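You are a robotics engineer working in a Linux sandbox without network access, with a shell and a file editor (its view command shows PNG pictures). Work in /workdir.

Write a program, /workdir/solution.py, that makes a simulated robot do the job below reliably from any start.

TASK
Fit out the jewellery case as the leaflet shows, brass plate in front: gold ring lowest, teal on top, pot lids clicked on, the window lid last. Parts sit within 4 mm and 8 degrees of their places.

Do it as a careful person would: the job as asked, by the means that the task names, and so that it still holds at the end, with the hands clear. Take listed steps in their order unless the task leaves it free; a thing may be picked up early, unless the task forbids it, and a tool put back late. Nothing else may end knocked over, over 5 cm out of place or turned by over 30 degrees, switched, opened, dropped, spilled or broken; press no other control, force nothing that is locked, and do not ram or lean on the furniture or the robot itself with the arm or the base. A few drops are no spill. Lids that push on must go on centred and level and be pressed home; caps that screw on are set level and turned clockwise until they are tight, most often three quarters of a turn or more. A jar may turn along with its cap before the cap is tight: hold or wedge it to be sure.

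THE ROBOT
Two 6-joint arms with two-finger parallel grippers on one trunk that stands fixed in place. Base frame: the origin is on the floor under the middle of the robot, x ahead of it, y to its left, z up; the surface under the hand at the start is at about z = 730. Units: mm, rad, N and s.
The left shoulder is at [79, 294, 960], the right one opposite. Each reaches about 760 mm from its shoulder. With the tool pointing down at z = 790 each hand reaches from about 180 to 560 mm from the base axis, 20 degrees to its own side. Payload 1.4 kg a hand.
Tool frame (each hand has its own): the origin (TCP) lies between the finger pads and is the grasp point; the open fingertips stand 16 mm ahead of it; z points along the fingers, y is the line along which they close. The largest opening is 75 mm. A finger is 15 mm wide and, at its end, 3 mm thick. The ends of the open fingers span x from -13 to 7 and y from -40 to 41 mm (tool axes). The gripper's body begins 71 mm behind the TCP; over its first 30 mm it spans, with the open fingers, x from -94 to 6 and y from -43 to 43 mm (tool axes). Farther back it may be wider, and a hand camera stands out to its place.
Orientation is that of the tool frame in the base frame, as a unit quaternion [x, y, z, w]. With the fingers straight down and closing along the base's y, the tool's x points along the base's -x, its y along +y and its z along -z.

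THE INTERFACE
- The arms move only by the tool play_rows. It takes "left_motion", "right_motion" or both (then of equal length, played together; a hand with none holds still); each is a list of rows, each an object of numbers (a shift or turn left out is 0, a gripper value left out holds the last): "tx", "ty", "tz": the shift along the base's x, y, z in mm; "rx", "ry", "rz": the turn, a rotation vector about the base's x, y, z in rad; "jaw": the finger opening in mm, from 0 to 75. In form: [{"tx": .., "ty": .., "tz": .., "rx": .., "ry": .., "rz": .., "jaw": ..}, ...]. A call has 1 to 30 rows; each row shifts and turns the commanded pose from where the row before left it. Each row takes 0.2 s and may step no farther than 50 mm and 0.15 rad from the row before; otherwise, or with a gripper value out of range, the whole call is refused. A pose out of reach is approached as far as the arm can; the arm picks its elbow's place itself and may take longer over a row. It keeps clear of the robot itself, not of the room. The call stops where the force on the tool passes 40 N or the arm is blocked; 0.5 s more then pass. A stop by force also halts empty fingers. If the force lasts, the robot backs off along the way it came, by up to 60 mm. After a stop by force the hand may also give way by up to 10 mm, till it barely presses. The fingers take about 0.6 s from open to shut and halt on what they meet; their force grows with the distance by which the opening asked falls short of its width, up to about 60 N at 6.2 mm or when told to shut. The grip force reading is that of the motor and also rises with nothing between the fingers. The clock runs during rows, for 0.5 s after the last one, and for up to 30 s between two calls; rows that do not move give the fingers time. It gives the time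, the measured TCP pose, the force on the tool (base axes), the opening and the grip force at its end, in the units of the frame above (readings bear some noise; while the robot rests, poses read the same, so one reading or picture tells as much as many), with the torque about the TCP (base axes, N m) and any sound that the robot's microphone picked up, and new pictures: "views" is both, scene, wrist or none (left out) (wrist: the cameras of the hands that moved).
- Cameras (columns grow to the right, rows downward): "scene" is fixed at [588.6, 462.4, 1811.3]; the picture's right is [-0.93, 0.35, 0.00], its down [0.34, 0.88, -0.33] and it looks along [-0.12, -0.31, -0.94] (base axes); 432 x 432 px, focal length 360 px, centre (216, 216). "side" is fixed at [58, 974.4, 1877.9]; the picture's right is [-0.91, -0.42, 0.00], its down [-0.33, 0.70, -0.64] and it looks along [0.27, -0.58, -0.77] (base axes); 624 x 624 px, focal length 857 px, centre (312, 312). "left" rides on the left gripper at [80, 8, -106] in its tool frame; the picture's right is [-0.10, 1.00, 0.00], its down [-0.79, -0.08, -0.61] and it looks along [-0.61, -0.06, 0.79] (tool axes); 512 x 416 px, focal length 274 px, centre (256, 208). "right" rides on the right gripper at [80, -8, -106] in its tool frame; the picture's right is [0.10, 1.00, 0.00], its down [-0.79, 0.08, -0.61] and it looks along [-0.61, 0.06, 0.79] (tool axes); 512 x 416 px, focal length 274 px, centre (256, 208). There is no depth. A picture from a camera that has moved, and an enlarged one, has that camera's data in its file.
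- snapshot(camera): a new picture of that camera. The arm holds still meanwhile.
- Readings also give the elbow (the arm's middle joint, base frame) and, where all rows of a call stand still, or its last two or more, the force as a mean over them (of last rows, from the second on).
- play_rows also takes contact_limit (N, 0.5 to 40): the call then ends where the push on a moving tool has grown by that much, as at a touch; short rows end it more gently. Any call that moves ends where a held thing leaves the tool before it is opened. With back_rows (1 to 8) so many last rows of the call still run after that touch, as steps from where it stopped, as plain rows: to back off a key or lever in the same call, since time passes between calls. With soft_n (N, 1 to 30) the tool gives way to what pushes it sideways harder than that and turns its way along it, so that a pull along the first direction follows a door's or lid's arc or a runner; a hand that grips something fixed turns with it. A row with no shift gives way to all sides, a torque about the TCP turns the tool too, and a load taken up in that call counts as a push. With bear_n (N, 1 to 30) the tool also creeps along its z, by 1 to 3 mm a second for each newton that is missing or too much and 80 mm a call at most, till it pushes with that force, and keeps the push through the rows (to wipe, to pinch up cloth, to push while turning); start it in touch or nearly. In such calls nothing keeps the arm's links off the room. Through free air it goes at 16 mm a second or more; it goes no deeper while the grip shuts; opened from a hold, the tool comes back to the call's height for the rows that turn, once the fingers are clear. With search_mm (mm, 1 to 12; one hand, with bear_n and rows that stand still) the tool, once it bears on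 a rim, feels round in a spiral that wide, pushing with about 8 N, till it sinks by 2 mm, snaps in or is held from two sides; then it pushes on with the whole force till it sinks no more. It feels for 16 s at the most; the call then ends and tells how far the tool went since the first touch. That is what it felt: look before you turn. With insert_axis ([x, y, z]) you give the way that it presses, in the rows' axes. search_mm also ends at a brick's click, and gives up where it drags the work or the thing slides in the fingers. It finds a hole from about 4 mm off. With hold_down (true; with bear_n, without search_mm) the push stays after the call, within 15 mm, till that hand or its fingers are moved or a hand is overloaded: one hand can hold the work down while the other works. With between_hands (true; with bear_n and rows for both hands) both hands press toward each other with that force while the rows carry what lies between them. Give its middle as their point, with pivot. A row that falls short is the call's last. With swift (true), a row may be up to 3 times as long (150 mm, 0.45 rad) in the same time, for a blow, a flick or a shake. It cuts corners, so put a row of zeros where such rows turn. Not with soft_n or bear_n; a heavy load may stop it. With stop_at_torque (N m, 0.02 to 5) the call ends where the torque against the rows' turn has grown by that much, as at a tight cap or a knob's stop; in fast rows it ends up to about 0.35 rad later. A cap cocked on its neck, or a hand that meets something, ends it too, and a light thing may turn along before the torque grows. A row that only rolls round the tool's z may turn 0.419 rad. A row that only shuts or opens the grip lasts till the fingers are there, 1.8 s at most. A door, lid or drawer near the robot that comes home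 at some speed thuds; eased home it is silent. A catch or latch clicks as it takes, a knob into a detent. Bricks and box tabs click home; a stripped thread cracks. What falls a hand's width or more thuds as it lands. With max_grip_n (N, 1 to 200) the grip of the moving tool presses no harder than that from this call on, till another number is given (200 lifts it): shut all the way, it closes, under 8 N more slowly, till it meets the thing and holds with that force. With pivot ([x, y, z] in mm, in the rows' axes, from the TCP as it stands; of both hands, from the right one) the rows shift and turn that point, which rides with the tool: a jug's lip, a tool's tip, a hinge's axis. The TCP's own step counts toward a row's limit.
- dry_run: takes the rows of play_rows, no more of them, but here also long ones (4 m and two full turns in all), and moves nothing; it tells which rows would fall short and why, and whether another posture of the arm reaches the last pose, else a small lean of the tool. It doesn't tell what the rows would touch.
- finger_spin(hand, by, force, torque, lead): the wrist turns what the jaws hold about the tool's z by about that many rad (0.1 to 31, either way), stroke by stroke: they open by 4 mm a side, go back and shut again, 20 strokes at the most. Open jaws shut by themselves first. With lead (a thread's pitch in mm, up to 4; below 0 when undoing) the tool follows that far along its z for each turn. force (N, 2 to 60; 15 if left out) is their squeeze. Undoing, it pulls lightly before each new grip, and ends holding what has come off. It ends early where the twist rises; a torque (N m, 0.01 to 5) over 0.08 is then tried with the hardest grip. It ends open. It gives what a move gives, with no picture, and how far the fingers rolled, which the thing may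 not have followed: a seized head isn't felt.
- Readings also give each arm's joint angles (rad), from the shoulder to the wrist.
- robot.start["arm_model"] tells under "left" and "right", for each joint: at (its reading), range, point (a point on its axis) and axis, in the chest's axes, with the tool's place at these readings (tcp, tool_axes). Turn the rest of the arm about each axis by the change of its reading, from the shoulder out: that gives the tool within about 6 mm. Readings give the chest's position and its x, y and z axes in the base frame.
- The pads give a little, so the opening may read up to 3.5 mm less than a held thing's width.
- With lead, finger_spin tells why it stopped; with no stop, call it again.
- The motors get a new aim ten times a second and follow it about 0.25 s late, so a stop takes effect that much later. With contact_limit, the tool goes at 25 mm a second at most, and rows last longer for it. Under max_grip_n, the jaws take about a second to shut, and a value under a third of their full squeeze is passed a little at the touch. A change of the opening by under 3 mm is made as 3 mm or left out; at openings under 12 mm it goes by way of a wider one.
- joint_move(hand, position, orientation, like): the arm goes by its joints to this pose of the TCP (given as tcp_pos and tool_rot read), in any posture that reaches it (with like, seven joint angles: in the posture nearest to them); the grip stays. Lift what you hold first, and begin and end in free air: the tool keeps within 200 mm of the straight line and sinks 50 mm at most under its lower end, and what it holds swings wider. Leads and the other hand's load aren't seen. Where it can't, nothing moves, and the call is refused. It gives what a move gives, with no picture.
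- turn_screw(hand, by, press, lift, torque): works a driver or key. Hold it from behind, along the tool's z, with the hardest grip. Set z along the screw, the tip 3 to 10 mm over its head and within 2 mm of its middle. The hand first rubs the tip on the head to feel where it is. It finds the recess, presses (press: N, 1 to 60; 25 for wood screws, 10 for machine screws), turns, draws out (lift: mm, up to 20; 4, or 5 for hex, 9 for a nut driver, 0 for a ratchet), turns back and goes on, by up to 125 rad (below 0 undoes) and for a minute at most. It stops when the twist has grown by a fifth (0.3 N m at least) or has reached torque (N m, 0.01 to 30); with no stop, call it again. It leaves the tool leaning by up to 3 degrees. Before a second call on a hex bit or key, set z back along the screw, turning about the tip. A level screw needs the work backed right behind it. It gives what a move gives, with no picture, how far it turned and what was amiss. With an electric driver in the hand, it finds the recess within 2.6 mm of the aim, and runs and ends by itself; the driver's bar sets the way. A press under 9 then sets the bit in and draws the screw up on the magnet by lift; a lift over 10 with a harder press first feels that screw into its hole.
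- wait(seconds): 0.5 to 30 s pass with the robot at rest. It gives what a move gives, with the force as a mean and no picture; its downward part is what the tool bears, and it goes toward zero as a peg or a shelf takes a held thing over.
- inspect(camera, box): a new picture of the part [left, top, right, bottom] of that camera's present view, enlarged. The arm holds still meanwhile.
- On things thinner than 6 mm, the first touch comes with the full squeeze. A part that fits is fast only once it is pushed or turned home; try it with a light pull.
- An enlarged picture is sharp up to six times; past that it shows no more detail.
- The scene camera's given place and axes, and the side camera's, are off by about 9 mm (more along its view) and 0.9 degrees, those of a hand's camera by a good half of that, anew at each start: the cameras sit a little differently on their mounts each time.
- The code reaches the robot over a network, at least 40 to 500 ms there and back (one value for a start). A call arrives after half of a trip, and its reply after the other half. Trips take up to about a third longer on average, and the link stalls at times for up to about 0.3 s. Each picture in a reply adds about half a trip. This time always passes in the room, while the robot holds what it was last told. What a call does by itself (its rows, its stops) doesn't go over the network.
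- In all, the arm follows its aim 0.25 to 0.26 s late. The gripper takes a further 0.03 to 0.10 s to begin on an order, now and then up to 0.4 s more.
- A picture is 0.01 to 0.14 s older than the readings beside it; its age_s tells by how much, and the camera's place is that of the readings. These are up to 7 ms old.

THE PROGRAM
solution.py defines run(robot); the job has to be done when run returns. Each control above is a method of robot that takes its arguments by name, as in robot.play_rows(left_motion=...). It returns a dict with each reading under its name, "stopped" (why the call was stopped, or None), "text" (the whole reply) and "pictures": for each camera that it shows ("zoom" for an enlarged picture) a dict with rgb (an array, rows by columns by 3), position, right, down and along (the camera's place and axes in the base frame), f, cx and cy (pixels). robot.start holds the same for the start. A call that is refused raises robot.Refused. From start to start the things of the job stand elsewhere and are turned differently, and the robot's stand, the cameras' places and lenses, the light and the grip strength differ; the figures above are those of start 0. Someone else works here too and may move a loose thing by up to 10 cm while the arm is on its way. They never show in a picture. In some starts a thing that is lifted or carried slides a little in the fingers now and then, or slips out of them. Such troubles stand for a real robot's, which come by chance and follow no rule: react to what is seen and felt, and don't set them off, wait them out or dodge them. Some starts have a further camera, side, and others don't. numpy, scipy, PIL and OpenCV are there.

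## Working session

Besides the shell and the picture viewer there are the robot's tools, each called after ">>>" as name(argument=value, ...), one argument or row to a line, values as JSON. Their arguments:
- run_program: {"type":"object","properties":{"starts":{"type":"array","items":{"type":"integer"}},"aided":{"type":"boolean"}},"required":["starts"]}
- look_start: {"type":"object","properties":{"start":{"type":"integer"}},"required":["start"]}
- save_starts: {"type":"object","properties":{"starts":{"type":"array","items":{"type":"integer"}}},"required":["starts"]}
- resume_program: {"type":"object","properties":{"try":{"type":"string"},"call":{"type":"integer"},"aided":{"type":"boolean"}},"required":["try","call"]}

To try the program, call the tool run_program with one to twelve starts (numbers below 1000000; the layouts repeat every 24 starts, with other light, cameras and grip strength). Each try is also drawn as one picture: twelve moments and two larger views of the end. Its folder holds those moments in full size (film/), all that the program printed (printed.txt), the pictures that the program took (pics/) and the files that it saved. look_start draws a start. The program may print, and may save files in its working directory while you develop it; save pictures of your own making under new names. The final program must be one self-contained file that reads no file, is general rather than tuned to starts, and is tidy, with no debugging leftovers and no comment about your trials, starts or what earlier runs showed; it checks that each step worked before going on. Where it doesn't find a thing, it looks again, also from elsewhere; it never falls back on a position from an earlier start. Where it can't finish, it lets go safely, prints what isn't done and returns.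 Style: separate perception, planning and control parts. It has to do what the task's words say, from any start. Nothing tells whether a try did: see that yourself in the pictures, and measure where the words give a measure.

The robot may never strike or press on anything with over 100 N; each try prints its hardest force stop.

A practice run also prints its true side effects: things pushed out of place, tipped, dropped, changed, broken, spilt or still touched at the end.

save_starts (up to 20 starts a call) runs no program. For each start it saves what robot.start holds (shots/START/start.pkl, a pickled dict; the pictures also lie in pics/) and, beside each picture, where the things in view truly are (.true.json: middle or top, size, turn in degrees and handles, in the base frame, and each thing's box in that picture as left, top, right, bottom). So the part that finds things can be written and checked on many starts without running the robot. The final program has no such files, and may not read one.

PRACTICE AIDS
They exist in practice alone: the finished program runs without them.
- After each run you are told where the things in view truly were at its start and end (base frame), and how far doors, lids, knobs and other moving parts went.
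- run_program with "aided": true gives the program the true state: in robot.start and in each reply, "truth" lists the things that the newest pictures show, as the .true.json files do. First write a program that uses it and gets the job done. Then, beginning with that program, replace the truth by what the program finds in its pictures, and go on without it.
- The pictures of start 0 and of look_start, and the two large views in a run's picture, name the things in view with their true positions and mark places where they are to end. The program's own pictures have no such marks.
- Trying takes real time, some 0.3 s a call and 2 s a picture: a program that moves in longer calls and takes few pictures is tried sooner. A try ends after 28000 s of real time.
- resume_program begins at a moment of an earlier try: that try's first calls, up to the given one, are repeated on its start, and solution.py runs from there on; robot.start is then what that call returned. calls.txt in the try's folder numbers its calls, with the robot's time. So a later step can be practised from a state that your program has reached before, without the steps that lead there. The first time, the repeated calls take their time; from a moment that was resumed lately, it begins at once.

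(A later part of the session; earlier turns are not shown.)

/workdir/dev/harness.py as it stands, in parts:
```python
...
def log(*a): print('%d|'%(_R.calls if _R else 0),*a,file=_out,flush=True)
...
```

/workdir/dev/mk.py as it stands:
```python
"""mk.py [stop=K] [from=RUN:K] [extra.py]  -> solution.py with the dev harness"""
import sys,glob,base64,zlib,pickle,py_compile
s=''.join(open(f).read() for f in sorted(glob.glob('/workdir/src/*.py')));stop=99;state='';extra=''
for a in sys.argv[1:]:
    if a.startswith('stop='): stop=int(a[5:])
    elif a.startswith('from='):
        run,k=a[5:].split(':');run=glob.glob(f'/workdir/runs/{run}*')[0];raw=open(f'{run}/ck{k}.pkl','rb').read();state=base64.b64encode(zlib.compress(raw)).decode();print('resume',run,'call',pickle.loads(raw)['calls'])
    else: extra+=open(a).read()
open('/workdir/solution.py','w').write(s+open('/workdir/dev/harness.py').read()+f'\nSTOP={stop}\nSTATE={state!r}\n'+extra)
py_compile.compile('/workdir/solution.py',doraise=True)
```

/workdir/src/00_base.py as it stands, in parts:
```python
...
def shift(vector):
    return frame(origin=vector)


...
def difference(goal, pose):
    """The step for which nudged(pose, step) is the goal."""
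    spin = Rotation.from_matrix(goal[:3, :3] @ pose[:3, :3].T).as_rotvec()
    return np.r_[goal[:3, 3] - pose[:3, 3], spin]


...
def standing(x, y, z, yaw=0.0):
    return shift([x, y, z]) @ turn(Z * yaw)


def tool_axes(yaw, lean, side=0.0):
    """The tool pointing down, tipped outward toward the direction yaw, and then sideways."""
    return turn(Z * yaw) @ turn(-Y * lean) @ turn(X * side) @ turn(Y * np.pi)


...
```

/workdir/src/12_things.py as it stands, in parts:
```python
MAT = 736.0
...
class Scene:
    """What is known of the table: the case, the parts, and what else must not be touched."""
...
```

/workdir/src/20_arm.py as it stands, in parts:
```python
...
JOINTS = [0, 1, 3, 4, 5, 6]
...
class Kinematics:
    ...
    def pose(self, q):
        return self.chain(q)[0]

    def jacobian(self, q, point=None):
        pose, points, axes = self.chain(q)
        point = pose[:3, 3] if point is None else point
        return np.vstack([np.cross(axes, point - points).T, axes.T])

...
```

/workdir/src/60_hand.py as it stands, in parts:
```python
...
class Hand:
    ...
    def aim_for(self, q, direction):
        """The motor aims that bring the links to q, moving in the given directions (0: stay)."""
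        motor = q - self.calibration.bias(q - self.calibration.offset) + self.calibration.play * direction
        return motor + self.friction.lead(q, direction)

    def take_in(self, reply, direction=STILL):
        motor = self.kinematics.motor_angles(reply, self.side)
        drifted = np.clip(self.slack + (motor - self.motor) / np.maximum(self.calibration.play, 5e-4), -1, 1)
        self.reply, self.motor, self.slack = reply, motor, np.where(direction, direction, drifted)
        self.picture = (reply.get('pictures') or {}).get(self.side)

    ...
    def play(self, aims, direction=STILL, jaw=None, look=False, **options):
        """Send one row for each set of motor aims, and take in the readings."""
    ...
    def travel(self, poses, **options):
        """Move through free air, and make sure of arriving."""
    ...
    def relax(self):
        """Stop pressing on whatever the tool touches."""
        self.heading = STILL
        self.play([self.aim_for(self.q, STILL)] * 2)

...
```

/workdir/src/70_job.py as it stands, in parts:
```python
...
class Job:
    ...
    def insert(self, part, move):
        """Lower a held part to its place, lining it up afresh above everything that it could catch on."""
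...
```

```bash
cd /workdir; cat > tmp/c3.py <<'E'
import pickle,numpy as np,sys
sys.path.insert(0,'dev')
np.set_printoptions(linewidth=200,formatter={'float':lambda x:'%5.1f'%x})
import re
for l in open('runs/026_start1/out.txt'):
    if 'aim' not in l: print(l[:200]);continue
    a=[np.array([float(x) for x in m.split()]) for m in re.findall(r'\[([^\]]*)\]',l)]
    if 'base' in l: t0=a[2].copy()
    print(l[:8],a[0][1:4],'mot',a[1][:5],'true',(a[2]-t0)[:5],l.split()[-1])
E
python3 tmp/c3.py
```

```text
3| base  [  0.0   0.0   0.0] mot [ -1.1   5.0  -4.6   1.4  -1.0] true [  0.0   0.0   0.0   0.0   0.0] 9.4
4| rows  [  2.0   0.0   0.0] mot [ -0.5   5.1  -4.4   1.4  -0.8] true [ -7.2  -4.4  -3.5 -11.3  17.3] 10.9
5| rows  [  4.0   0.0   0.0] mot [ -0.2   5.1  -4.6   1.2  -0.9] true [ -6.7   5.2  11.5  72.0  18.8] 12.5
6| rows  [  6.0   0.0   0.0] mot [ -1.3   5.2  -4.4   1.3  -0.9] true [ -8.8   8.1  17.2 107.1  21.6] 14.0
7| rows  [  8.0   0.0   0.0] mot [ -0.4   5.0  -2.4  -0.1  -0.6] true [ -9.0  -4.1  -2.4 -24.2  22.4] 15.6
8| rows  [ 10.0   0.0   0.0] mot [ -1.2   5.4  -3.4   0.4  -0.8] true [ -8.8  -3.2  -1.7 -10.6  22.8] 17.2
9| rows  [ 12.0   0.0   0.0] mot [ -0.2   5.4  -3.5   0.4  -0.7] true [ -5.8   6.3  11.4  56.8  17.4] 18.7
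10| rows [  8.0   0.0   0.0] mot [ -1.2   5.2  -2.2  -0.2  -0.8] true [ -8.6  -3.0  -2.1 -24.9  22.4] 20.2
11| rows [  4.0   0.0   0.0] mot [ -0.9   5.6  -4.0   1.4   0.5] true [ -8.1   6.6  15.2  93.6  18.3] 21.8
12| rows [  0.0   0.0   0.0] mot [  0.1   5.5  -3.8   1.7   0.6] true [ -7.9   3.2   8.3  49.8  26.1] 23.4
13| rows [ -4.0   0.0   0.0] mot [ -0.2   5.2  -4.1   1.9   0.7] true [ -7.0   7.3  19.1 128.8  22.5] 25.0
14| rows [ -8.0   0.0   0.0] mot [ -0.3   4.2  -3.2   1.7   0.7] true [ -7.3   2.7  15.5 106.5  25.6] 26.5
15| rows [-12.0   0.0   0.0] mot [ -0.0   3.2  -3.1   1.5   1.0] true [ -6.0   3.3  19.6 131.0  20.6] 28.1
16| rows [  0.0   0.0   0.0] mot [ -0.3   3.7  -1.9   1.5   0.7] true [ -7.9   2.6  14.9  88.2  25.9] 29.6
17| rows [ 12.0   0.0   0.0] mot [ -1.3   4.7  -1.3   0.5  -0.8] true [ -9.3   6.1  12.7  48.0  21.1] 31.2
18| rows [  0.0   0.0   0.0] mot [  0.2   3.4   0.3  -0.0   0.6] true [ -5.3  -3.9   3.4  -3.4  20.7] 32.8
19| rows [-12.0   0.0   0.0] mot [  0.5   2.9  -1.4   1.8   1.1] true [ -6.6   4.0  21.7 130.2  26.7] 34.3
20| rows [  0.0   0.0   0.0] mot [ -0.2   2.9   0.2   0.8   0.6] true [ -6.5  -2.9   7.0  24.3  19.6] 36.0
21| rows [  0.0   2.0   0.0] mot [ -0.2   3.2  -0.8   1.5   0.6] true [ -7.2  -4.7   2.0  -2.0  21.9] 37.5
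22| rows [  0.0   4.0   0.0] mot [ -0.3   3.1  -1.0   1.5   0.6] true [ -6.6   2.3  15.6  82.5  18.7] 39.1
23| rows [  0.0   6.0   0.0] mot [ -0.2   3.8   2.6   1.8   0.4] true [ -9.0   9.0  29.2 140.9  28.6] 40.6
24| rows [  0.0   8.0   0.0] mot [ -0.3   3.1   3.8   1.6   0.5] true [ -7.5   1.4  18.0  67.8  22.2] 42.3
25| rows [  0.0   4.0   0.0] mot [  0.5   3.2   4.0   1.6   0.3] true [ -5.2  -5.2   7.4   6.3  18.5] 43.9
26| rows [  0.0   0.0   0.0] mot [ -0.0   3.0   3.7   1.6   0.3] true [ -8.5   0.7  17.9  69.7  30.8] 45.4
27| rows [  0.0  -4.0   0.0] mot [  0.5   2.6   5.6  -0.0   0.3] true [ -8.3 -17.0  -8.6 -93.1  29.3] 47.0
28| rows [  0.0  -8.0   0.0] mot [  1.2   2.4   4.2   0.1   1.0] true [ -4.9  -8.8   3.2 -23.6  17.8] 48.5
29| rows [  0.0   0.0   0.0] mot [  0.3   2.8   3.1   1.1   0.8] true [ -7.5  -3.2  14.3  59.0  27.4] 50.1
30| rows [  0.0   0.0   3.0] mot [  0.4   2.7   3.3   1.3   0.8] true [ -6.0   0.9  18.3  72.3  22.8] 51.7
31| rows [  0.0   0.0   6.0] mot [ -0.2   2.9   3.4   1.7   0.5] true [ -6.8 -10.0   1.4 -19.4  22.3] 53.2
32| rows [  0.0   0.0   9.0] mot [ -0.0   2.7   3.3   1.3   0.9] true [ -7.1  -2.0  14.0  50.9  22.1] 54.8
33| rows [  0.0   0.0   0.0] mot [  0.7   2.7   3.2   1.3   0.7] true [ -6.0  -3.8  12.4  43.0  19.6] 56.3
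34| rows [  0.0   0.0  -9.0] mot [  0.3   2.5   3.6   0.2   0.8] true [ -9.8   1.7  20.2  79.1  33.6] 57.9
35| rows [  0.0   0.0   0.0] mot [ -0.0   2.7   3.3   1.3   0.9] true [ -7.9  -0.8  16.7  65.2  28.1] 59.4
36| jm   [  0.0   0.0   0.0] mot [ -0.0   2.7   3.3   1.3   0.9] true [ -7.5  -1.9  15.9  66.4  27.9] 60.4
37| wait [  0.0   0.0   0.0] mot [ -0.0   2.7   3.3   1.3   0.9] true [ -7.3   0.1  17.9  71.2  23.0] 61.6
38| jm   [  2.0   0.0   0.0] mot [ -0.0   2.7   3.3   1.3   0.9] true [ -8.1   5.1  26.1 118.9  25.5] 62.6
39| wait [  2.0   0.0   0.0] mot [ -0.1   2.5   3.9   0.4   0.9] true [ -8.2   3.5  23.7  98.4  25.0] 63.8
40| jm   [  4.0   0.0   0.0] mot [ -0.5   2.8   5.3  -0.2   0.7] true [-11.9  -8.5  -1.0 -66.2  36.4] 64.9
41| wait [  4.0   0.0   0.0] mot [ -0.5   2.8   5.3  -0.2   0.7] true [ -5.2 -11.9  -2.9 -66.1  15.7] 66.1
42| jm   [  8.0   0.0   0.0] mot [ -0.9   2.8   5.2  -0.4   0.4] true [-11.0  -4.7   6.0 -25.0  29.0] 67.1
43| wait [  8.0   0.0   0.0] mot [ -0.9   3.2   4.2   0.1   0.4] true [ -7.7  -6.4   2.8 -32.2  22.9] 68.3
44| jm   [ 12.0   0.0   0.0] mot [ -0.9   3.2   4.0  -0.4   0.8] true [-10.9   5.3  23.1  84.9  32.9] 69.3
45| wait [ 12.0   0.0   0.0] mot [ -1.1   3.4   4.2  -0.0   0.4] true [ -9.2   5.8  21.5  67.2  21.4] 70.5
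46| jm   [  0.0   0.0   0.0] mot [ -0.3   3.0   4.1   0.4   0.6] true [-10.4 -12.0   1.9 -11.7  29.0] 71.5
47| wait [  0.0   0.0   0.0] mot [ -0.2   2.8   3.9   0.1   1.0] true [ -6.6  -7.1   4.6 -11.3  22.1] 72.7
48| jm   [-12.0   0.0   0.0] mot [  1.0   1.8   3.5   1.6   1.1] true [ -6.8 -13.9   3.5  11.7  27.5] 73.7
49| wait [-12.0   0.0   0.0] mot [ -0.3   1.5   3.5   1.4   0.4] true [ -6.6 -12.4   2.5  -6.5  22.6] 74.9
50| jm   [  0.0   0.0   0.0] mot [ -0.2   2.2   3.0   1.4   0.9] true [-13.4  -4.3  14.2  62.4  40.1] 75.9
51| wait [  0.0   0.0   0.0] mot [ -0.1   2.1   3.7   0.4   0.8] true [ -5.5  -1.8  17.0  66.8  17.8] 77.1
52| jm   [  0.0   2.0   0.0] mot [ -0.2   2.2   3.7   0.3   0.9] true [ -8.9   1.5  20.5  81.3  26.9] 78.1
53| wait [  0.0   2.0   0.0] mot [ -0.2   2.2   3.7   0.3   0.9] true [ -5.2   3.3  23.2  96.9  13.7] 79.3
54| jm   [  0.0   4.0   0.0] mot [ -0.7   1.7   4.8   0.2   0.6] true [ -3.1 -11.6   4.4  -2.9   9.5] 80.4
55| wait [  0.0   4.0   0.0] mot [ -0.6   1.6   4.6   0.2   0.6] true [ -8.4  -9.4   4.8 -10.5  24.7] 81.7
56| jm   [  0.0   8.0   0.0] mot [ -0.3   2.6   3.1   1.4   0.9] true [ -6.3   6.9  24.3  95.6  19.5] 82.6
57| wait [  0.0   8.0   0.0] mot [ -0.3   2.4   3.8   0.5   0.9] true [ -7.4   3.2  23.0  97.3  24.9] 83.9
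58| jm   [  0.0   0.0   0.0] mot [ -0.6   1.6   4.4   0.3   0.6] true [ -8.8  -0.8  19.1  73.5  29.1] 84.8
59| wait [  0.0   0.0   0.0] mot [ -0.6   1.6   4.4   0.3   0.6] true [ -8.5  -0.9  19.3  73.4  25.6] 86.1
60| jm   [  0.0  -8.0   0.0] mot [ -0.4   1.3   3.0  -0.3   0.4] true [ -6.6  -6.6   2.8 -32.3  22.8] 87.1
61| wait [  0.0  -8.0   0.0] mot [ -0.2   1.3   2.9  -0.0   1.0] true [ -6.8  -8.4   5.9   7.8  18.2] 88.4
62| jm   [  0.0   0.0   0.0] mot [ -0.5   1.3   2.8  -0.4   0.4] true [-12.2   4.8  23.4  92.5  36.9] 89.4
63| wait [  0.0   0.0   0.0] mot [ -0.5   1.2   2.9  -0.3   0.4] true [ -8.2   0.7  21.7  98.0  27.1] 90.6
64| jm   [  0.0   0.0   3.0] mot [ -0.6   1.1   3.7  -0.4   0.5] true [ -3.8  -9.5   3.7 -14.6  14.1] 91.5
65| wait [  0.0   0.0   3.0] mot [ -0.6   1.1   3.7  -0.4   0.5] true [ -7.4  -7.8   6.2  -0.6  22.8] 92.8
66| jm   [  0.0   0.0   9.0] mot [ -0.6   1.2   3.0  -0.1   0.5] true [ -5.6  -0.2  19.7  85.5  17.4] 93.8
67| wait [  0.0   0.0   9.0] mot [ -0.6   1.2   3.0  -0.1   0.5] true [ -7.9   0.0  18.6  74.1  23.5] 95.1
68| jm   [  0.0   0.0   0.0] mot [ -0.7   1.1   3.8  -0.3   0.5] true [-11.9 -13.8  -8.1 -98.1  36.1] 96.0
69| wait [  0.0   0.0   0.0] mot [ -0.6   1.2   3.7  -0.5   0.5] true [ -8.4 -14.2  -6.3 -79.3  26.5] 97.2
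69| END sim 97 real 85 cpu 1
```

```bash
cd /workdir; ls -la exp dev; ls runs | tr '\n' ' '; for f in exp/e[3-9].py; do echo "## $f"; tail -n 22 $f | cut -c1-170; done 2>/dev/null | head -150
```

```text
dev:
total 100
drwxr-xr-x  2 agent agent 4096 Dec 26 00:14 .
drwxr-xr-x 11 agent agent 4096 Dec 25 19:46 ..
-rw-r--r--  1 agent agent  510 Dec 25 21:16 data.py
-rw-r--r--  1 agent agent 2745 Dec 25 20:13 dims.py
-rw-r--r--  1 agent agent 2054 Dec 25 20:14 dims2.py
-rw-r--r--  1 agent agent  281 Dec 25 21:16 ed.py
-rw-r--r--  1 agent agent  829 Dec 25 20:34 f1.py
-rw-r--r--  1 agent agent  961 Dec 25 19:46 fing.py
-rw-r--r--  1 agent agent 1937 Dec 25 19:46 fing2.py
-rw-r--r--  1 agent agent 5254 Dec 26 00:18 harness.py
-rw-r--r--  1 agent agent  619 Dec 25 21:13 ks.py
-rw-r--r--  1 agent agent 3246 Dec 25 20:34 lib.py
-rw-r--r--  1 agent agent  760 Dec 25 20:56 mk.py
-rwxr-xr-x  1 agent agent  227 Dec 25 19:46 mk.sh
-rw-r--r--  1 agent agent 2904 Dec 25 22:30 plan24.py
-rw-r--r--  1 agent agent 2965 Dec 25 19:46 t1.py
-rw-r--r--  1 agent agent 4414 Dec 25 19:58 t2.py
-rw-r--r--  1 agent agent 6731 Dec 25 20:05 t3.py
-rw-r--r--  1 agent agent  216 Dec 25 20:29 v1.py
-rw-r--r--  1 agent agent  652 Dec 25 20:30 v2.py
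-rw-r--r--  1 agent agent  195 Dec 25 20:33 v3.py
-rw-r--r--  1 agent agent  955 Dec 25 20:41 v4.py

exp:
total 88
drwxr-xr-x  2 agent agent 4096 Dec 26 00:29 .
drwxr-xr-x 11 agent agent 4096 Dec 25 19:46 ..
-rw-r--r--  1 agent agent 1064 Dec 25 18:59 e1.py
-rw-r--r--  1 agent agent  239 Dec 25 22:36 e10.py
-rw-r--r--  1 agent agent 1242 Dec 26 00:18 e11.py
-rw-r--r--  1 agent agent 1347 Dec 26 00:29 e12.py
-rw-r--r--  1 agent agent  879 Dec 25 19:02 e2.py
-rw-r--r--  1 agent agent 2242 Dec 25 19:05 e3.py
-rw-r--r--  1 agent agent 2982 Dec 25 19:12 e4.py
-rw-r--r--  1 agent agent 1155 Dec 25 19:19 e5.py
-rw-r--r--  1 agent agent  864 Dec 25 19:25 e6.py
-rw-r--r--  1 agent agent 1074 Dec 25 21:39 e7.py
-rw-r--r--  1 agent agent 1298 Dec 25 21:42 e8.py
-rw-r--r--  1 agent agent 1161 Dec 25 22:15 e9.py
-rw-r--r--  1 agent agent 7126 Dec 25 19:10 fit0.py
-rw-r--r--  1 agent agent 1545 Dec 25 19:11 fit1.py
-rw-r--r--  1 agent agent 1966 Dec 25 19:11 fit2.py
-rw-r--r--  1 agent agent  771 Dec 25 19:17 g1.py
-rw-r--r--  1 agent agent 1064 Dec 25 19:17 g2.py
-rw-r--r--  1 agent agent 3788 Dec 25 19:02 kin.py
-rw-r--r--  1 agent agent 1144 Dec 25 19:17 rect.py
003_start2 004_start8 005_start21 006_start5 007_start0 008_start0 008_start1 008_start2 009_start7 009_start8 010_start23 011_start0 011_start1 012_start0 013_start0 013_start1 013_start2 014_start0 014_start13 014_start3 015_start0 016_start5 017_start0 017_start13 017_start9 018_start9 019_start9 020_start9 021_start9 022_start9 023_start9 024_start0 024_start12 024_start19 024_start22 024_start3 024_start9 025_start1 025_start2 026_start1 ## exp/e3.py
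            cam=T@[80,0,-106,1]; d=T[:3,:3]@[-0.61,0,0.79]; v=c-cam[:3]; v/=np.linalg.norm(v)
            vt=T[:3,:3].T@v
            if v@d<0.88 or vt[0]<-0.66 or not ok(a,T): continue
            a.go(T,hold=4,views='wrist',tag='cal');k+=1
        if a is L:
            L.go(T_(toolR(0.3,0),[300,450,1000]))
    R.go(T_(toolR(-0.3,0),[300,-350,980]))
    p=robot.start['pictures']
    def proj(c,P):
        d=np.array(P)-c['position']; z=d@c['along']
        return np.array([c['cx']+c['f']*(d@c['right'])/z, c['cy']+c['f']*(d@c['down'])/z])
    for cam in ('scene','side'):
        for i,(o,h) in enumerate([((0,0,0),160),((0,-220,-20),130),((-110,-220,-20),130),((-170,50,-20),130),((-150,280,0),130),((25,280,0),160),((0,0,0),500)]):
            P=c+o;u=proj(p[cam],P)
            h=h*p[cam]['f']/np.linalg.norm(P-p[cam]['position'])
            n=p[cam]['rgb'].shape[0]
            b=[int(max(0,u[0]-h)),int(max(0,u[1]-h)),int(min(n,u[0]+h)),int(min(n,u[1]+h))]
            try:
                r=robot.inspect(camera=cam,box=b); log.append(dict(tag='zoom_'+cam,r=dict(r)))
            except robot.Refused as e: print(e)
    print(time.time()-t0)
    pickle.dump((robot.start,log),open('log.pkl','wb'))
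## exp/e4.py
        a.go(T_(toolR(0,0),pp),hold=4)
        for jaw in (75,60,45,30,15,0,75):
            a.go(a.cmd,jaw=jaw,hold=5,views='wrist',tag='jaw')
    # close-ups
    L.go(T_(toolR(0,0),c+[-100,0,150]),jaw=75)
    def close(a,T,pts,tag):
        a.go(T,hold=5,views='wrist',tag=tag);pic=a.r['pictures'][a.side]
        for i,(P,h) in enumerate(pts): zoom(a.side,pic,np.array(P),h,f'{tag}_{i}',a)
    close(L,T_(toolR(0,0.2),c+[-20,0,110]),[(c+[78,38,0],45),(c+[40,0,-22],50)],'rib')
    close(L,T_(toolR(0,0.1,1.5),c+[-40,40,120]),[(c+[0,-112,0],45)],'rib2')
    L.go(T_(toolR(0,0),c+[-100,0,170]))
    d=np.array(tr['long divider']['centre']);w=np.array(tr['window lid']['centre'])
    close(L,T_(toolR(0,0.4),d+[10,-20,120]),[(d+[0,-38,0],45),(d+[-40,0,0],45)],'div')
    close(L,T_(toolR(0,0.5),w+[-10,0,100]),[(w+[0,0,5],45),(w+[-85,-120,-10],45)],'knob')
    d=np.array(tr['black ring post']['centre'])
    close(L,T_(toolR(0,0.3),d+[40,0,110]),[(d,45)],'post')
    d=np.array(tr['gold band ring']['centre'])
    close(L,T_(toolR(0,0.3),d+[40,0,110]),[(d,30)],'ring')
    d=np.array(tr['white earring pot']['centre'])
    close(R,T_(toolR(0,0.45),d+[-60,0,110]),[(d,45),(d+[-110,0,-10],45)],'pot')
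    print(time.time()-t0)
    pickle.dump((robot.start,log),open('log.pkl','wb'))
## exp/e5.py
    q0,_=a.kin.ik(a.cmd,joints(a.r,'left'))
    def Q(): return estq(a.kin,a.r,'left')
    def P(*x): print(*x,file=out)
    f=np.array([8,30,20,20,15,14])*1e-3
    S=np.array([1,1,-1,1,1,1])
    for sg in(1,-1):
      for k in range(6):
        s=S*sg;qt=q0+k*1e-3
        jplay(a,[qt-s*(f+.015)]*3+[qt+s*f*.0,qt+s*f]+[qt+s*f]*3)
        e=Q()-qt;jplay(a,[qt]);P('A',sg,k,e*1e3,'neutral',(Q()-qt)*1e3)
    for amp in(1.0,1.25,1.5,1.75,2.0):
      for sg in(1,1,-1,-1):
        q=Q();s=S*sg
        jplay(a,[q+s*f*amp,q,q]);P('B',amp,sg,(Q()-q)*1e3*s)
    rng=np.random.default_rng(0)
    for n,hi,lo in((12,1.8,.7),(8,1.6,.8)):
      for k in range(6):
        qt=q0+rng.normal(0,.004,6);q=Q()
        jplay(a,[qt+S*f*A*(-1)**i for i,A in enumerate(np.linspace(hi,lo,n))]+[qt]);P('C',n,(q-qt)*1e3,'->',(Q()-qt)*1e3)
    out.close()
    print(time.time()-t0)
    pickle.dump((robot.start,log),open('log.pkl','wb'))
## exp/e6.py
def run(robot):
    log=[]; t0=time.time(); out=open('out.txt','w')
    a=Arm(robot,'left',log)
    np.set_printoptions(precision=1,suppress=True,linewidth=200,floatmode='fixed',sign=' ')
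    a.go(T_(toolR(-0.2,0.25),[500,200,870]),hold=3)
    def Q(): return estq(a.kin,a.r,'left')
    def P(*x): print(*x,file=out)
    E=np.eye(6)*1e-3
    for mode in('plain','j2','z'):
      for j,sg in((4,1),(3,1),(4,-1),(3,-1)):
        q0=Q();qc=q0+sg*8*E[j]
        for k in range(18):
            qc=qc+sg*1.5*E[j]
            if mode=='plain': qs=[qc,qc]
            elif mode=='j2': qs=[qc+14*E[1],qc]
            else: qs=[qc+14*E[1]+12*E[5]+10*E[2],qc]
            jplay(a,qs,tag=mode);P(mode,j,sg,'cmd',(qc-q0)[j]*1e3,'q',(Q()-q0)*1e3,'F',np.array(a.r['left_force']))
    out.close()
    print(time.time()-t0)
    pickle.dump((robot.start,log),open('log.pkl','wb'))
## exp/e7.py
def experiment(job):
    h=job.hands[0];R=_R
    h.travel(route(h,shift([430,200,860])@tool_axes(-0.2,0.1),job.scene));h.relax()
    K=h.STIFFNESS;cmd=[h.kinematics.pose(h.aim)];m0=h.motor.copy()
    def do(steps,tag):
        rows=[]
        for s in steps:
            s=np.array(s,float);rows.append(dict(zip(h.ROW_KEYS,s.tolist())));cmd[0]=nudged(cmd[0],s)
        r=R.play_rows(left_motion=rows+[{}]*6);m=h.kinematics.motor_angles(r,'left')
        W=np.r_[r['left_mean force'],np.array(r['left_ft_torque'])*1e3];aim=h.kinematics.solve(cmd[0])[0]
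        d=-h.kinematics.jacobian(m).T@W/K
        log(tag,'cmd-m',(aim-m)*1e3,'m',(m-m0)*1e3,'act-cmd',(d+m-aim)*1e3,'F',W[:3])
    E=np.eye(6)
    do([],'zero');do([],'zero')
    for k in range(10): do([E[4]*.001],'ry+')
    for k in range(20): do([-E[4]*.001],'ry-')
    do([E[4]*.01],'back')
    for k in range(8): do([E[0]*.25],'x+')
    for k in range(8): do([-E[0]*.25],'x-')
    for s in (E[0]*2,E[2]*2,E[4]*.008,E[5]*.012,E[1]*2):
        for sg in(1,-1,1): do([s*sg,-s*sg],'rock %s %d'%(np.flatnonzero(s)[0],sg))
## exp/e8.py
def experiment(job):
    h=job.hands[0];R=_R
    h.travel(route(h,shift([400,170,860])@tool_axes(-0.2,0.1),job.scene),jaw=75);h.relax()
    m0=h.motor.copy();ref=[]
    def do(steps,tag):
        rows=[dict(zip(h.ROW_KEYS,np.array(s,float).tolist())) for s in steps]
        r=R.play_rows(left_motion=rows+[{}]*4,views='wrist');h.take_in(r);h.slack=STILL
        v=h.view();pr=belief([8,8,6,.03,.03,.03])
        f=fit_case([v],job.scene) if not ref else refine([v],CASE,v.camera@ref[0],pr,reaches=(4,3,2.5,2.5))
        rel=inverse(v.camera)@f.pose
        if not ref: ref.extend([rel,f.pose,h.pose])
        true=ref[1]@inverse(rel)@inverse(h.calibration.mount)
        dq=np.linalg.solve(h.kinematics.jacobian(h.q),difference(true,ref[2]))
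        P=apply(inverse(ref[2]),apply(ref[1],[0,0,30]))
        log(tag,'m',(h.motor-m0)*1e3,'vis',dq*1e3,'|read',(apply(h.pose,P)-apply(ref[2],P)),'vis',apply(true,P)-apply(ref[2],P),r['left_joint angles'][0],r['left_elbow'][
    E=np.eye(6)
    do([],'zero');do([],'zero');do([],'zero')
    for s in (E[0]*1,E[2]*2,E[5]*.012,E[1]*1):
        for sg in(1,-1,1,-1): do([s*sg,-s*sg],'rock %s %2d'%(np.flatnonzero(s)[0],sg))
    for k in range(10): do([E[1]*.6],'y+')
    for k in range(16): do([-E[1]*.6],'y-')
## exp/e9.py
import re
def experiment(job):
    R=_R;r=R.start;out=[];rng=np.random.default_rng(0)
    job.scene=Scene(standing(500,130,MAT))
    for h in job.hands:
        s=np.sign(h.kinematics.base[1])
        if s<0: job.park(job.hands[0])
        n=0
        while n<(70 if s>0 else 25):
            y=rng.uniform(-250,520)*s;z=rng.choice([752,770,770,800,840,880,930]);p=np.array([330,y,z])
            A=shift(p)@tool_axes(bearing(h,np.array([220,y,z]))+rng.uniform(-1.7,1.7),rng.uniform(-.3,.5))
            if h.kinematics.solve(A)[1]<.15 or h.kinematics.solve(shift([-120,0,0])@A)[1]<0: continue
            n+=1;cur=h.kinematics.pose(h.aim);top=shift([330-cur[0,3],0,0])@cur;B=shift(Z*(960-z))@A
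            steps=[difference(top,cur),difference(B,top),difference(A,B)]+[np.array([-10.,0,0,0,0,0])]*25
            d=R.dry_run(**{h.side+'_motion':[dict(zip(h.ROW_KEYS,t.tolist())) for t in steps]});out.append((h.side,A,d['text']))
```

```bash
cd /workdir; grep -l "^plain" runs/*/out.txt; f=$(grep -l "^plain" runs/*/out.txt | head -1); python3 - $f <<'E'
import sys,re,numpy as np,collections
d=collections.OrderedDict()
for l in open(sys.argv[1]):
    w=l.split();a=[np.array([float(x) for x in m.split()]) for m in re.findall(r'\[([^\]]*)\]',l)]
    d.setdefault((w[0],int(w[1]),int(w[2])),[]).append(a[0])
for k,v in d.items():
    v=np.array(v)
    print(k,' '.join('%5.1f'%x for x in v[:,k[1]]))
    if k[1]==3:
        for j in (1,2): print('        j%d    '%j,' '.join('%5.1f'%x for x in v[:,j]))
E
```

```text
runs/012_start0/out.txt
runs/015_start0/out.txt
('plain', 4, 1)   0.1   0.1   0.1   0.1   4.1   4.1   4.1   4.2   4.2   6.7   7.5   7.6  10.6  10.9  10.9  13.0  17.3  18.0
('plain', 3, 1)  -0.1   1.0   1.0   1.1   1.2   1.2   1.4   1.5   1.8   2.0   5.2   5.1   5.2   5.5   7.8   8.3   8.5  11.8
        j1      -0.0   0.0   0.0  -0.1  -0.1  -0.1   0.1  -0.0  -0.2  -0.3   0.0   0.0  -0.0  -0.2   0.2   0.0  -0.1  -0.1
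        j2       0.0  -0.6  -0.6  -0.7  -0.4  -0.5  -1.1  -1.3  -1.0  -1.1  -1.9  -1.9  -1.8  -1.9  -1.3  -1.0  -1.1  -1.1
('plain', 4, -1)  -2.2  -2.2  -2.2  -2.6  -2.7  -2.7  -6.3  -6.6  -6.6  -6.6  -6.6  -6.7 -10.0 -10.3 -12.3 -13.4 -13.6 -13.5
('plain', 3, -1)  -0.9  -0.9  -1.0  -1.1  -1.0  -1.0  -1.2  -1.2  -1.2  -1.7  -3.3  -3.3  -3.4  -3.6  -4.6  -4.6  -4.7  -6.6
        j1      -0.2  -0.2  -0.1  -0.0  -0.2  -0.1   0.0   0.0   0.0  -0.0  -0.4  -0.4  -0.3  -0.2  -0.2  -0.2  -0.3  -0.3
        j2       0.5   0.5   0.7   0.6   0.2   0.4   0.5   0.5   0.5   0.5   0.2   0.2   0.3   0.2   0.8   0.8   0.5   0.2
('j2', 4, 1)   1.8   2.0   1.8   1.7   6.1   5.4   7.3   7.4   8.6  11.8  13.7  13.2  15.3  18.0  17.7  19.5  22.7  22.9
('j2', 3, 1)  -0.1   0.0   0.1   2.1   1.9   1.8   1.9   2.7   3.7   6.2   8.5   9.6  11.0  13.1  15.4  17.2  17.3  21.3
        j1       0.0  -0.0   0.4   0.3   0.4   0.5   0.5   0.8   1.1   1.2   0.9   1.0   1.0   0.9   1.2   1.8   1.7   1.4
        j2       0.3   0.3   0.4  -0.1  -0.0   0.1   0.2  -0.8  -1.1  -1.2  -1.9  -1.9  -2.0  -2.2  -1.9  -3.0  -3.2  -2.9
('j2', 4, -1)  -2.9  -2.9  -1.9  -2.9  -4.0  -5.1  -7.0  -7.7  -9.3  -9.6 -11.8 -14.5 -16.5 -17.1 -18.8 -18.5 -21.4 -23.2
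('j2', 3, -1)  -0.6  -1.1  -1.2  -1.2  -1.5  -1.5  -1.2  -1.3  -1.7  -1.5  -1.7  -1.6  -1.7  -2.1  -2.3  -2.6  -2.8  -3.0
        j1      -0.4   0.1   0.2   0.4  -0.0   0.2   0.6   1.1   0.9   1.4   1.5   1.4   1.4   1.5   1.5   1.6   2.1   2.1
        j2      -1.1  -5.5  -5.4  -6.1  -6.6  -7.2  -8.1  -8.7  -8.9  -9.9 -11.4 -11.8 -12.4 -12.7 -13.6 -13.5 -14.6 -14.7
('z', 4, 1)   1.0   1.1   1.1   1.9   3.0   3.8   5.0   5.1   6.2   9.7  10.6  10.7  14.9  17.1  17.1  17.1  20.6  22.8
('z', 3, 1)   9.1  12.0  11.8  14.1  14.1  17.5  17.3  21.6  21.4  23.9  25.5  25.8  26.3  29.9  30.3  33.1  34.8  34.3
        j1       5.8   5.5   5.6   8.0   8.1   8.5   8.4   8.2   8.3   8.3   9.2   9.5  10.0  10.1  10.3  10.5  10.7  10.7
        j2     -22.8 -27.8 -27.7 -30.3 -30.1 -30.7 -30.3 -30.3 -30.2 -30.9 -31.8 -32.1 -32.1 -32.4 -32.3 -32.5 -32.5 -32.3
('z', 4, -1)  -1.5  -1.8  -2.7  -2.8  -3.8  -3.8  -5.6  -7.5 -10.3 -13.2 -14.7 -15.2 -17.1 -18.3 -19.1 -20.6 -21.4 -21.5
('z', 3, -1)  -0.7  -0.3   0.0   0.0  -0.1  -0.1  -0.1  -0.1  -0.9  -1.0  -1.4  -1.4  -0.9  -1.0  -0.7  -0.7  -1.4  -1.5
        j1       9.2  11.9  14.2  14.4  14.6  14.6  14.9  15.3  19.7  19.9  20.0  20.1  20.2  20.2  20.5  21.0  21.0  21.0
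        j2     -34.7 -35.7 -36.3 -37.1 -37.1 -37.0 -37.9 -37.5 -39.0 -40.3 -40.8 -41.8 -44.6 -44.9 -46.1 -46.3 -46.5 -46.5
```

```bash
cd /workdir; cat > exp/e13.py <<'E'

def experiment(job):
    job.scene=Scene(standing(600,130,MAT));h=job.hands[0];E=np.eye(6)
    job.travel(h,shift([480,120,860])@tool_axes(-0.3,0.15))
    def jm(aim):
        h.aim=aim;pose=h.kinematics.pose(aim);like=np.zeros(7);like[JOINTS]=aim*h.kinematics.signs+h.kinematics.ZERO
        r=_R.joint_move(hand='left',position=pose[:3,3].tolist(),like=like.tolist(),orientation=Rotation.from_matrix(pose[:3,:3]).as_quat().tolist());h.take_in(r)
    log(_R.start['left_tcp_pos'])
    k=int(_R.start['left_tcp_pos'][0]*10)%1000
    for mode in ('jm','roll'):
        for j,sg in ((4,1),(3,1),(3,-1),(2,1),(1,1),(2,-1)):
            h.relax();m0=h.motor.copy();a=h.aim_for(h.q,E[j]*sg*0.6);out=[];a0=a.copy()
            for i in range(12):
                a=a+E[j]*sg*.002
                if mode=='jm': jm(a)
                else: h.play([a+E[5]*.011,a-E[5]*.011,a])
                out.append((h.motor-m0)*1e3)
            out=np.array(out);log(mode,j,sg,'lead0 %.0f'%((a0-m0)[j]*1e3),out[:,j])
            for o in (1,2,3):
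                if o!=j and np.ptp(out[:,o])>2: log('          other',o,out[:,o])
E
python3 dev/mk.py exp/e13.py
```

```text
(no output)
```

>>> run_program(
  starts=[1],
)

```text
start 1: the program ran to its end; ended at 189 s after 158 calls; force stops 0; side effects: none; picture: runs/027_start1/film.png
truly, at the start (base frame, mm): walnut jewellery case middle [544.0, 30.0, 764.0], turned -90.0 degrees; long divider middle [435.0, 310.0, 758.0], turned -90.0 degrees; short divider middle [395.0, 310.0, 758.0], turned -90.0 degrees; short divider middle [355.0, 310.0, 758.0], turned -90.0 degrees; pink ring roll middle [609.0, -271.0, 754.0], turned 162.0 degrees; pink ring roll middle [609.0, -130.0, 754.0], turned -107.0 degrees; pink ring roll middle [693.0, -338.0, 751.0], turned 89.0 degrees; blue watch pillow middle [535.0, -424.0, 754.0], turned -108.0 degrees; black ring post middle [332.0, 129.0, 758.0], turned -153.0 degrees; gold band ring middle [372.0, 10.0, 740.0], turned -92.0 degrees; silver band ring middle [374.0, -87.0, 740.0], turned 35.0 degrees; teal band ring middle [388.0, 59.0, 740.0], turned 100.0 degrees; white earring pot middle [500.0, -245.0, 752.0], turned -90.0 degrees; red earring pot middle [500.0, -330.0, 752.0], turned -90.0 degrees; green earring pot middle [500.0, -160.0, 752.0], turned -90.0 degrees; window lid middle [570.0, 310.0, 755.0], turned -90.0 degrees
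truly, at the end (base frame, mm): walnut jewellery case middle [544.0, 30.0, 764.0], turned -90.0 degrees; long divider middle [435.0, 310.0, 758.0], turned -90.0 degrees; short divider middle [395.0, 310.0, 758.0], turned -90.0 degrees; short divider middle [355.0, 310.0, 758.0], turned -90.0 degrees; pink ring roll middle [609.0, -271.0, 754.0], turned 162.0 degrees; pink ring roll middle [609.0, -130.0, 754.0], turned -107.0 degrees; pink ring roll middle [693.0, -338.0, 751.0], turned 89.0 degrees; blue watch pillow middle [535.0, -424.0, 754.0], turned -108.0 degrees; black ring post middle [332.0, 129.0, 758.0], turned -153.0 degrees; gold band ring middle [372.0, 10.0, 740.0], turned -92.0 degrees; silver band ring middle [374.0, -87.0, 740.0], turned 35.0 degrees; teal band ring middle [388.0, 59.0, 740.0], turned 100.0 degrees; white earring pot middle [500.0, -245.0, 752.0], turned -90.0 degrees; red earring pot middle [500.0, -330.0, 752.0], turned -90.0 degrees; green earring pot middle [500.0, -160.0, 752.0], turned -90.0 degrees; window lid middle [570.0, 310.0, 755.0], turned -90.0 degrees
```

```bash
cd /workdir; cat runs/027_start1/out.txt
```

```text
2| [266.2, 48.4, 990.6]
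15| jm 4 1 lead0 12 [  1.7   1.7   3.3   3.4   3.4   3.7   3.3  10.5  11.7  11.8  11.8  11.8]
28| jm 3 1 lead0 11 [  1.3   1.3   1.4   7.1   8.5   8.5   8.6  10.6  12.2  12.3  14.4  15.1]
41| jm 3 -1 lead0 -11 [ -0.2  -0.2  -0.2  -0.4  -6.5 -10.3 -10.8 -10.1 -10.9 -18.0 -19.9 -19.7]
54| jm 2 1 lead0 11 [  0.0   7.0   7.1  10.7   9.6  11.4  18.8  19.4  23.5  22.7  22.3  24.6]
67| jm 1 1 lead0 16 [  2.0   2.4   2.6   2.8   3.5   3.9   4.5   4.6   4.9   5.6   5.8  13.6]
80| jm 2 -1 lead0 -12 [ -1.0   0.6  -1.1 -13.5 -14.2 -13.5 -13.8 -15.2 -14.7 -16.9 -18.2 -21.9]
93| roll 4 1 lead0 10 [-0.2  1.7  1.5  1.5  1.6  1.9 10.4 10.6 10.7 12.0 12.4 19.3]
106| roll 3 1 lead0 11 [-0.2 -0.1  1.3  0.7  1.1  1.0 10.0 11.9 13.9 16.0 17.3 17.4]
106|           other 2 [  0.8   6.0   5.6   8.8   8.9   9.3   9.7  10.4  10.9  10.0   9.6   9.7]
119| roll 3 -1 lead0 -10 [ -6.9  -9.2 -12.0 -12.0 -12.5 -21.3 -25.9 -28.6 -32.8 -32.9 -33.0 -34.8]
119|           other 2 [  6.7   6.8   7.2   8.8  10.0  18.2  19.6  19.5  20.1  20.8  20.7  20.6]
132| roll 2 1 lead0 10 [ 26.2  29.4  31.4  34.7  36.1  38.8  42.4  43.9  47.3  48.6  51.6  55.5]
132|           other 3 [ 1.0 -0.5 -0.4 -0.6 -0.1 -0.1 -0.6 -0.3 -0.7 -0.8 -0.9 -1.1]
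145| roll 1 1 lead0 16 [ 1.8  1.7  1.8  1.6  2.1  2.2  2.3  2.4  2.5  2.7  2.9  2.9]
145|           other 2 [ 24.4  32.8  33.0  34.5  33.8  33.8  33.8  34.4  34.9  34.8  35.0  34.9]
145|           other 3 [-4.1 -8.5 -8.6 -8.6 -8.7 -8.9 -8.9 -8.7 -8.6 -8.8 -9.0 -9.1]
158| roll 2 -1 lead0 -12 [ 17.2  17.7  17.7  17.8  17.5  17.4  17.2  17.7  17.8  17.5  17.2  17.4]
158|           other 1 [-0.4 -0.8 -0.8 -0.9 -1.0 -1.5 -1.6 -2.2 -2.4 -2.4 -2.8 -3.6]
158|           other 3 [ -2.2  -5.6  -9.7  -9.5  -9.5 -10.6 -10.6 -10.5 -10.2 -12.5 -12.2 -14.4]
158| END sim 188 real 202 cpu 1
```

```bash
cd /workdir; cat > exp/e14.py <<'E'

def experiment(job):
    job.scene=Scene(standing(600,130,MAT));h=job.hands[0];E=np.eye(6)
    job.travel(h,shift([480,120,880])@tool_axes(-0.3,0.15));h.relax();base=h.aim.copy()
    def jm(aim):
        h.aim=aim;pose=h.kinematics.pose(aim);like=np.zeros(7);like[JOINTS]=aim*h.kinematics.signs+h.kinematics.ZERO
        r=_R.joint_move(hand='left',position=pose[:3,3].tolist(),like=like.tolist(),orientation=Rotation.from_matrix(pose[:3,:3]).as_quat().tolist());h.take_in(r);return r
    S=np.array([1,1,-1,1,1,1])*.06
    def band(tag):
        m=[]
        for sg in(1,-1):
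            h.play([base+S*sg*k for k in(0,.3,.6,.85,1,1)]);m.append(h.motor-h.aim)
        log(tag,'offset',(m[0]+m[1])*500,'half',np.abs(m[0]-m[1])*500)
        h.play([base+S*.3,base])
    band('start');band('again');log(h.reply['text']);log(_R.dry_run(left_motion=[{'tx':1.0}])['text'])
    for i in range(15): h.play([base+E[5]*.011,base-E[5]*.011,base])
    band('roll');band('again')
    for i in range(15): h.play([base-E[1]*.012,base,base])
    band('rock')
    for i in range(15): h.play([base+E[1]*.012,base,base])
    band('rock+')
    r=jm(base-E[2]*.015);log(r['text']);band('jm')
    jm(base+E[2]*.015);band('jm+')
    for i in range(15): h.relax()
    band('relax')
E
python3 dev/mk.py exp/e14.py
```

```text
(no output)
```

>>> run_program(
  starts=[1],
)

```text
start 1: the program ran to its end; ended at 137 s after 93 calls; force stops 0; side effects: none; picture: runs/028_start1/film.png
truly, at the start (base frame, mm): walnut jewellery case middle [544.0, 30.0, 764.0], turned -90.0 degrees; long divider middle [435.0, 310.0, 758.0], turned -90.0 degrees; short divider middle [395.0, 310.0, 758.0], turned -90.0 degrees; short divider middle [355.0, 310.0, 758.0], turned -90.0 degrees; pink ring roll middle [609.0, -271.0, 754.0], turned 162.0 degrees; pink ring roll middle [609.0, -130.0, 754.0], turned -107.0 degrees; pink ring roll middle [693.0, -338.0, 751.0], turned 89.0 degrees; blue watch pillow middle [535.0, -424.0, 754.0], turned -108.0 degrees; black ring post middle [332.0, 129.0, 758.0], turned -153.0 degrees; gold band ring middle [372.0, 10.0, 740.0], turned -92.0 degrees; silver band ring middle [374.0, -87.0, 740.0], turned 35.0 degrees; teal band ring middle [388.0, 59.0, 740.0], turned 100.0 degrees; white earring pot middle [500.0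, -245.0, 752.0], turned -90.0 degrees; red earring pot middle [500.0, -330.0, 752.0], turned -90.0 degrees; green earring pot middle [500.0, -160.0, 752.0], turned -90.0 degrees; window lid middle [570.0, 310.0, 755.0], turned -90.0 degrees
truly, at the end (base frame, mm): walnut jewellery case middle [544.0, 30.0, 764.0], turned -90.0 degrees; long divider middle [435.0, 310.0, 758.0], turned -90.0 degrees; short divider middle [395.0, 310.0, 758.0], turned -90.0 degrees; short divider middle [355.0, 310.0, 758.0], turned -90.0 degrees; pink ring roll middle [609.0, -271.0, 754.0], turned 162.0 degrees; pink ring roll middle [609.0, -130.0, 754.0], turned -107.0 degrees; pink ring roll middle [693.0, -338.0, 751.0], turned 89.0 degrees; blue watch pillow middle [535.0, -424.0, 754.0], turned -108.0 degrees; black ring post middle [332.0, 129.0, 758.0], turned -153.0 degrees; gold band ring middle [372.0, 10.0, 740.0], turned -92.0 degrees; silver band ring middle [374.0, -87.0, 740.0], turned 35.0 degrees; teal band ring middle [388.0, 59.0, 740.0], turned 100.0 degrees; white earring pot middle [500.0, -245.0, 752.0], turned -90.0 degrees; red earring pot middle [500.0, -330.0, 752.0], turned -90.0 degrees; green earring pot middle [500.0, -160.0, 752.0], turned -90.0 degrees; window lid middle [570.0, 310.0, 755.0], turned -90.0 degrees
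```

```bash
cd /workdir; cut -c1-250 runs/028_start1/out.txt
```

```text
5| start offset [-0.9  9.3 -5.0  5.6 -1.0  0.0] half [  7.7  32.3  15.9  17.6  18.5  17.0]
8| again offset [ 0.2  3.8  1.9  1.2  0.3 -2.6] half [  7.3  38.6  26.9  25.1  19.9  15.2]
9| time: 19.8
left_tcp_pos: [489.3, 119.1, 901.2]
left_tool_rot: [0.141, 0.984, -0.013, 0.109]
left_force: [-6.6, 2.4, -0.9]
left_ft_torque: [0.04, -0.11, 0.07]
left_finger_gap: 75.0
left_gripper_force: 0.0
left_joint angles: [0.398, 0.773, 0.0, 1.052, 1.098, 1.6, 0.11]
left_elbow: [248.0, 221.0, 1148.9]
right_tcp_pos: [248.7, -563.0, 1005.4]
right_tool_rot: [0.435, 0.899, -0.03, 0.05]
right_force: [-0.1, 3.8, -3.0]
right_ft_torque: [-0.02, -0.02, -0.11]
right_finger_gap: 75.0
right_gripper_force: 0.0
right_joint angles: [-0.941, 0.267, 0.0, 1.407, 1.351, 1.576, -0.04]
right_elbow: [113.1, -372.0, 1215.0]
left joints allow a turn about the tool's z of: [2.094, -1.92]
chest position: [0.0, -0.0, 960.1]
chest axes: [[1.0, 0.0, 0.0], [0.0, 1.0, 0.0], [0.0, 0.0, 1.0]]
10|    TEXT None ['every row is in reach']
10| every row is in reach
27| roll offset [ 3.1 -6.9 22.9 -8.7  1.9  0.7] half [  7.7  34.6  20.8  18.7  21.6  16.3]
30| again offset [ 2.4 -6.1 22.1 -7.8  3.0  3.1] half [  7.7  34.7  20.3  18.2  20.6  16.4]
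48| rock offset [ 2.3 -4.0 17.0 -4.5  2.3  1.7] half [  6.5  34.8  20.8  20.8  17.8  17.4]
66| rock+ offset [ 2.0 -5.2 19.2 -3.7  3.0  1.0] half [  7.4  35.5  21.9  19.5  20.6  18.9]
68| time: 103.2
left_tcp_pos: [491.8, 118.0, 905.0]
left_tool_rot: [0.142, 0.983, -0.017, 0.117]
left_force: [-10.1, 4.7, -1.6]
left_ft_torque: [0.0, -0.1, 0.05]
left_finger_gap: 75.0
left_gripper_force: 0.3
left_joint angles: [0.398, 0.764, 0.0, 1.052, 1.089, 1.597, 0.11]
left_elbow: [246.9, 221.0, 1151.0]
right_tcp_pos: [247.5, -565.3, 1005.0]
right_tool_rot: [0.436, 0.898, -0.03, 0.048]
right_force: [-0.7, 1.3, 0.0]
right_ft_torque: [0.01, -0.06, -0.07]
right_finger_gap: 75.0
right_gripper_force: 0.0
right_joint angles: [-0.946, 0.276, 0.0, 1.398, 1.354, 1.578, -0.044]
right_elbow: [113.9, -374.0, 1213.9]
chest position: [0.0, -0.0, 960.1]
chest axes: [[1.0, 0.0, 0.0], [0.0, 1.0, 0.0], [0.0, 0.0, 1.0]]
70| jm offset [ 0.7  2.4  9.6 -3.4 -0.0  0.3] half [  8.1  30.9  12.1  12.0  20.3  13.4]
74| jm+ offset [-0.0  9.4 -5.0  6.7 -0.2 -2.0] half [  7.7  35.2  21.5  19.9  21.1  15.8]
92| relax offset [ 1.0  2.8  4.8  2.2 -0.5  0.8] half [  8.7  31.1  12.1  13.8  21.1  16.5]
93| END sim 136 real 137 cpu 1
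```

```bash
cd /workdir; cat > exp/e15.py <<'E'

def experiment(job):
    job.scene=Scene(standing(600,130,MAT));h=job.hands[0];E=np.eye(6)
    job.travel(h,shift([430,200,900])@tool_axes(-0.3,0.15));h.relax();base=h.aim.copy()
    def jm(aim):
        h.aim=aim;pose=h.kinematics.pose(aim);like=np.zeros(7);like[JOINTS]=aim*h.kinematics.signs+h.kinematics.ZERO
        r=_R.joint_move(hand='left',position=pose[:3,3].tolist(),like=like.tolist(),orientation=Rotation.from_matrix(pose[:3,:3]).as_quat().tolist());h.take_in(r);return r
    S=np.array([1,1,-1,1,1,1])*.07
    def band(tag):
        m=[]
        for sg in(1,-1):
            h.play([base+S*sg*k for k in(0,.3,.6,.85,1,1)]);m.append(h.motor-h.aim)
        o=(m[0]+m[1])/2;log(tag,'offset',o*1e3,'cart',h.kinematics.jacobian(base)@o*[1,1,1,1e3,1e3,1e3])
        jm(base)
    band('start')
    for key,v in(('ty',.04),('ty',.14),('ty',.27),('rz',.0004),('rz',.00004)):
        for i in range(3): _R.play_rows(left_motion=[{key:v}]*29+[{key:-v*29}])
        band('%s %g'%(key,v))
    rows=[base+E[5]*.011,base-E[5]*.011,base]
    for i in range(2): h.play(rows*10)
    band('roll 2x10')
    for i in range(20): h.play(rows)
    band('roll 20x1')
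    P=[h.kinematics.pose(q) for q in [base]+rows]
    for a,b in itertools.pairwise(P): log(difference(b,a)*[1e3,1e3,1e3,1e4,1e4,1e4])
E
python3 dev/mk.py exp/e15.py
```

```text
(no output)
```

>>> run_program(
  starts=[1],
)

```text
start 1: the program ran to its end; ended at 191 s after 64 calls; force stops 0; side effects: none; picture: runs/029_start1/film.png
truly, at the start (base frame, mm): walnut jewellery case middle [544.0, 30.0, 764.0], turned -90.0 degrees; long divider middle [435.0, 310.0, 758.0], turned -90.0 degrees; short divider middle [395.0, 310.0, 758.0], turned -90.0 degrees; short divider middle [355.0, 310.0, 758.0], turned -90.0 degrees; pink ring roll middle [609.0, -271.0, 754.0], turned 162.0 degrees; pink ring roll middle [609.0, -130.0, 754.0], turned -107.0 degrees; pink ring roll middle [693.0, -338.0, 751.0], turned 89.0 degrees; blue watch pillow middle [535.0, -424.0, 754.0], turned -108.0 degrees; black ring post middle [332.0, 129.0, 758.0], turned -153.0 degrees; gold band ring middle [372.0, 10.0, 740.0], turned -92.0 degrees; silver band ring middle [374.0, -87.0, 740.0], turned 35.0 degrees; teal band ring middle [388.0, 59.0, 740.0], turned 100.0 degrees; white earring pot middle [500.0, -245.0, 752.0], turned -90.0 degrees; red earring pot middle [500.0, -330.0, 752.0], turned -90.0 degrees; green earring pot middle [500.0, -160.0, 752.0], turned -90.0 degrees; window lid middle [570.0, 310.0, 755.0], turned -90.0 degrees
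truly, at the end (base frame, mm): walnut jewellery case middle [544.0, 30.0, 764.0], turned -90.0 degrees; long divider middle [435.0, 310.0, 758.0], turned -90.0 degrees; short divider middle [395.0, 310.0, 758.0], turned -90.0 degrees; short divider middle [355.0, 310.0, 758.0], turned -90.0 degrees; pink ring roll middle [609.0, -271.0, 754.0], turned 162.0 degrees; pink ring roll middle [609.0, -130.0, 754.0], turned -107.0 degrees; pink ring roll middle [693.0, -338.0, 751.0], turned 89.0 degrees; blue watch pillow middle [535.0, -424.0, 754.0], turned -108.0 degrees; black ring post middle [332.0, 129.0, 758.0], turned -153.0 degrees; gold band ring middle [372.0, 10.0, 740.0], turned -92.0 degrees; silver band ring middle [374.0, -87.0, 740.0], turned 35.0 degrees; teal band ring middle [388.0, 59.0, 740.0], turned 100.0 degrees; white earring pot middle [500.0, -245.0, 752.0], turned -90.0 degrees; red earring pot middle [500.0, -330.0, 752.0], turned -90.0 degrees; green earring pot middle [500.0, -160.0, 752.0], turned -90.0 degrees; window lid middle [570.0, 310.0, 755.0], turned -90.0 degrees
```

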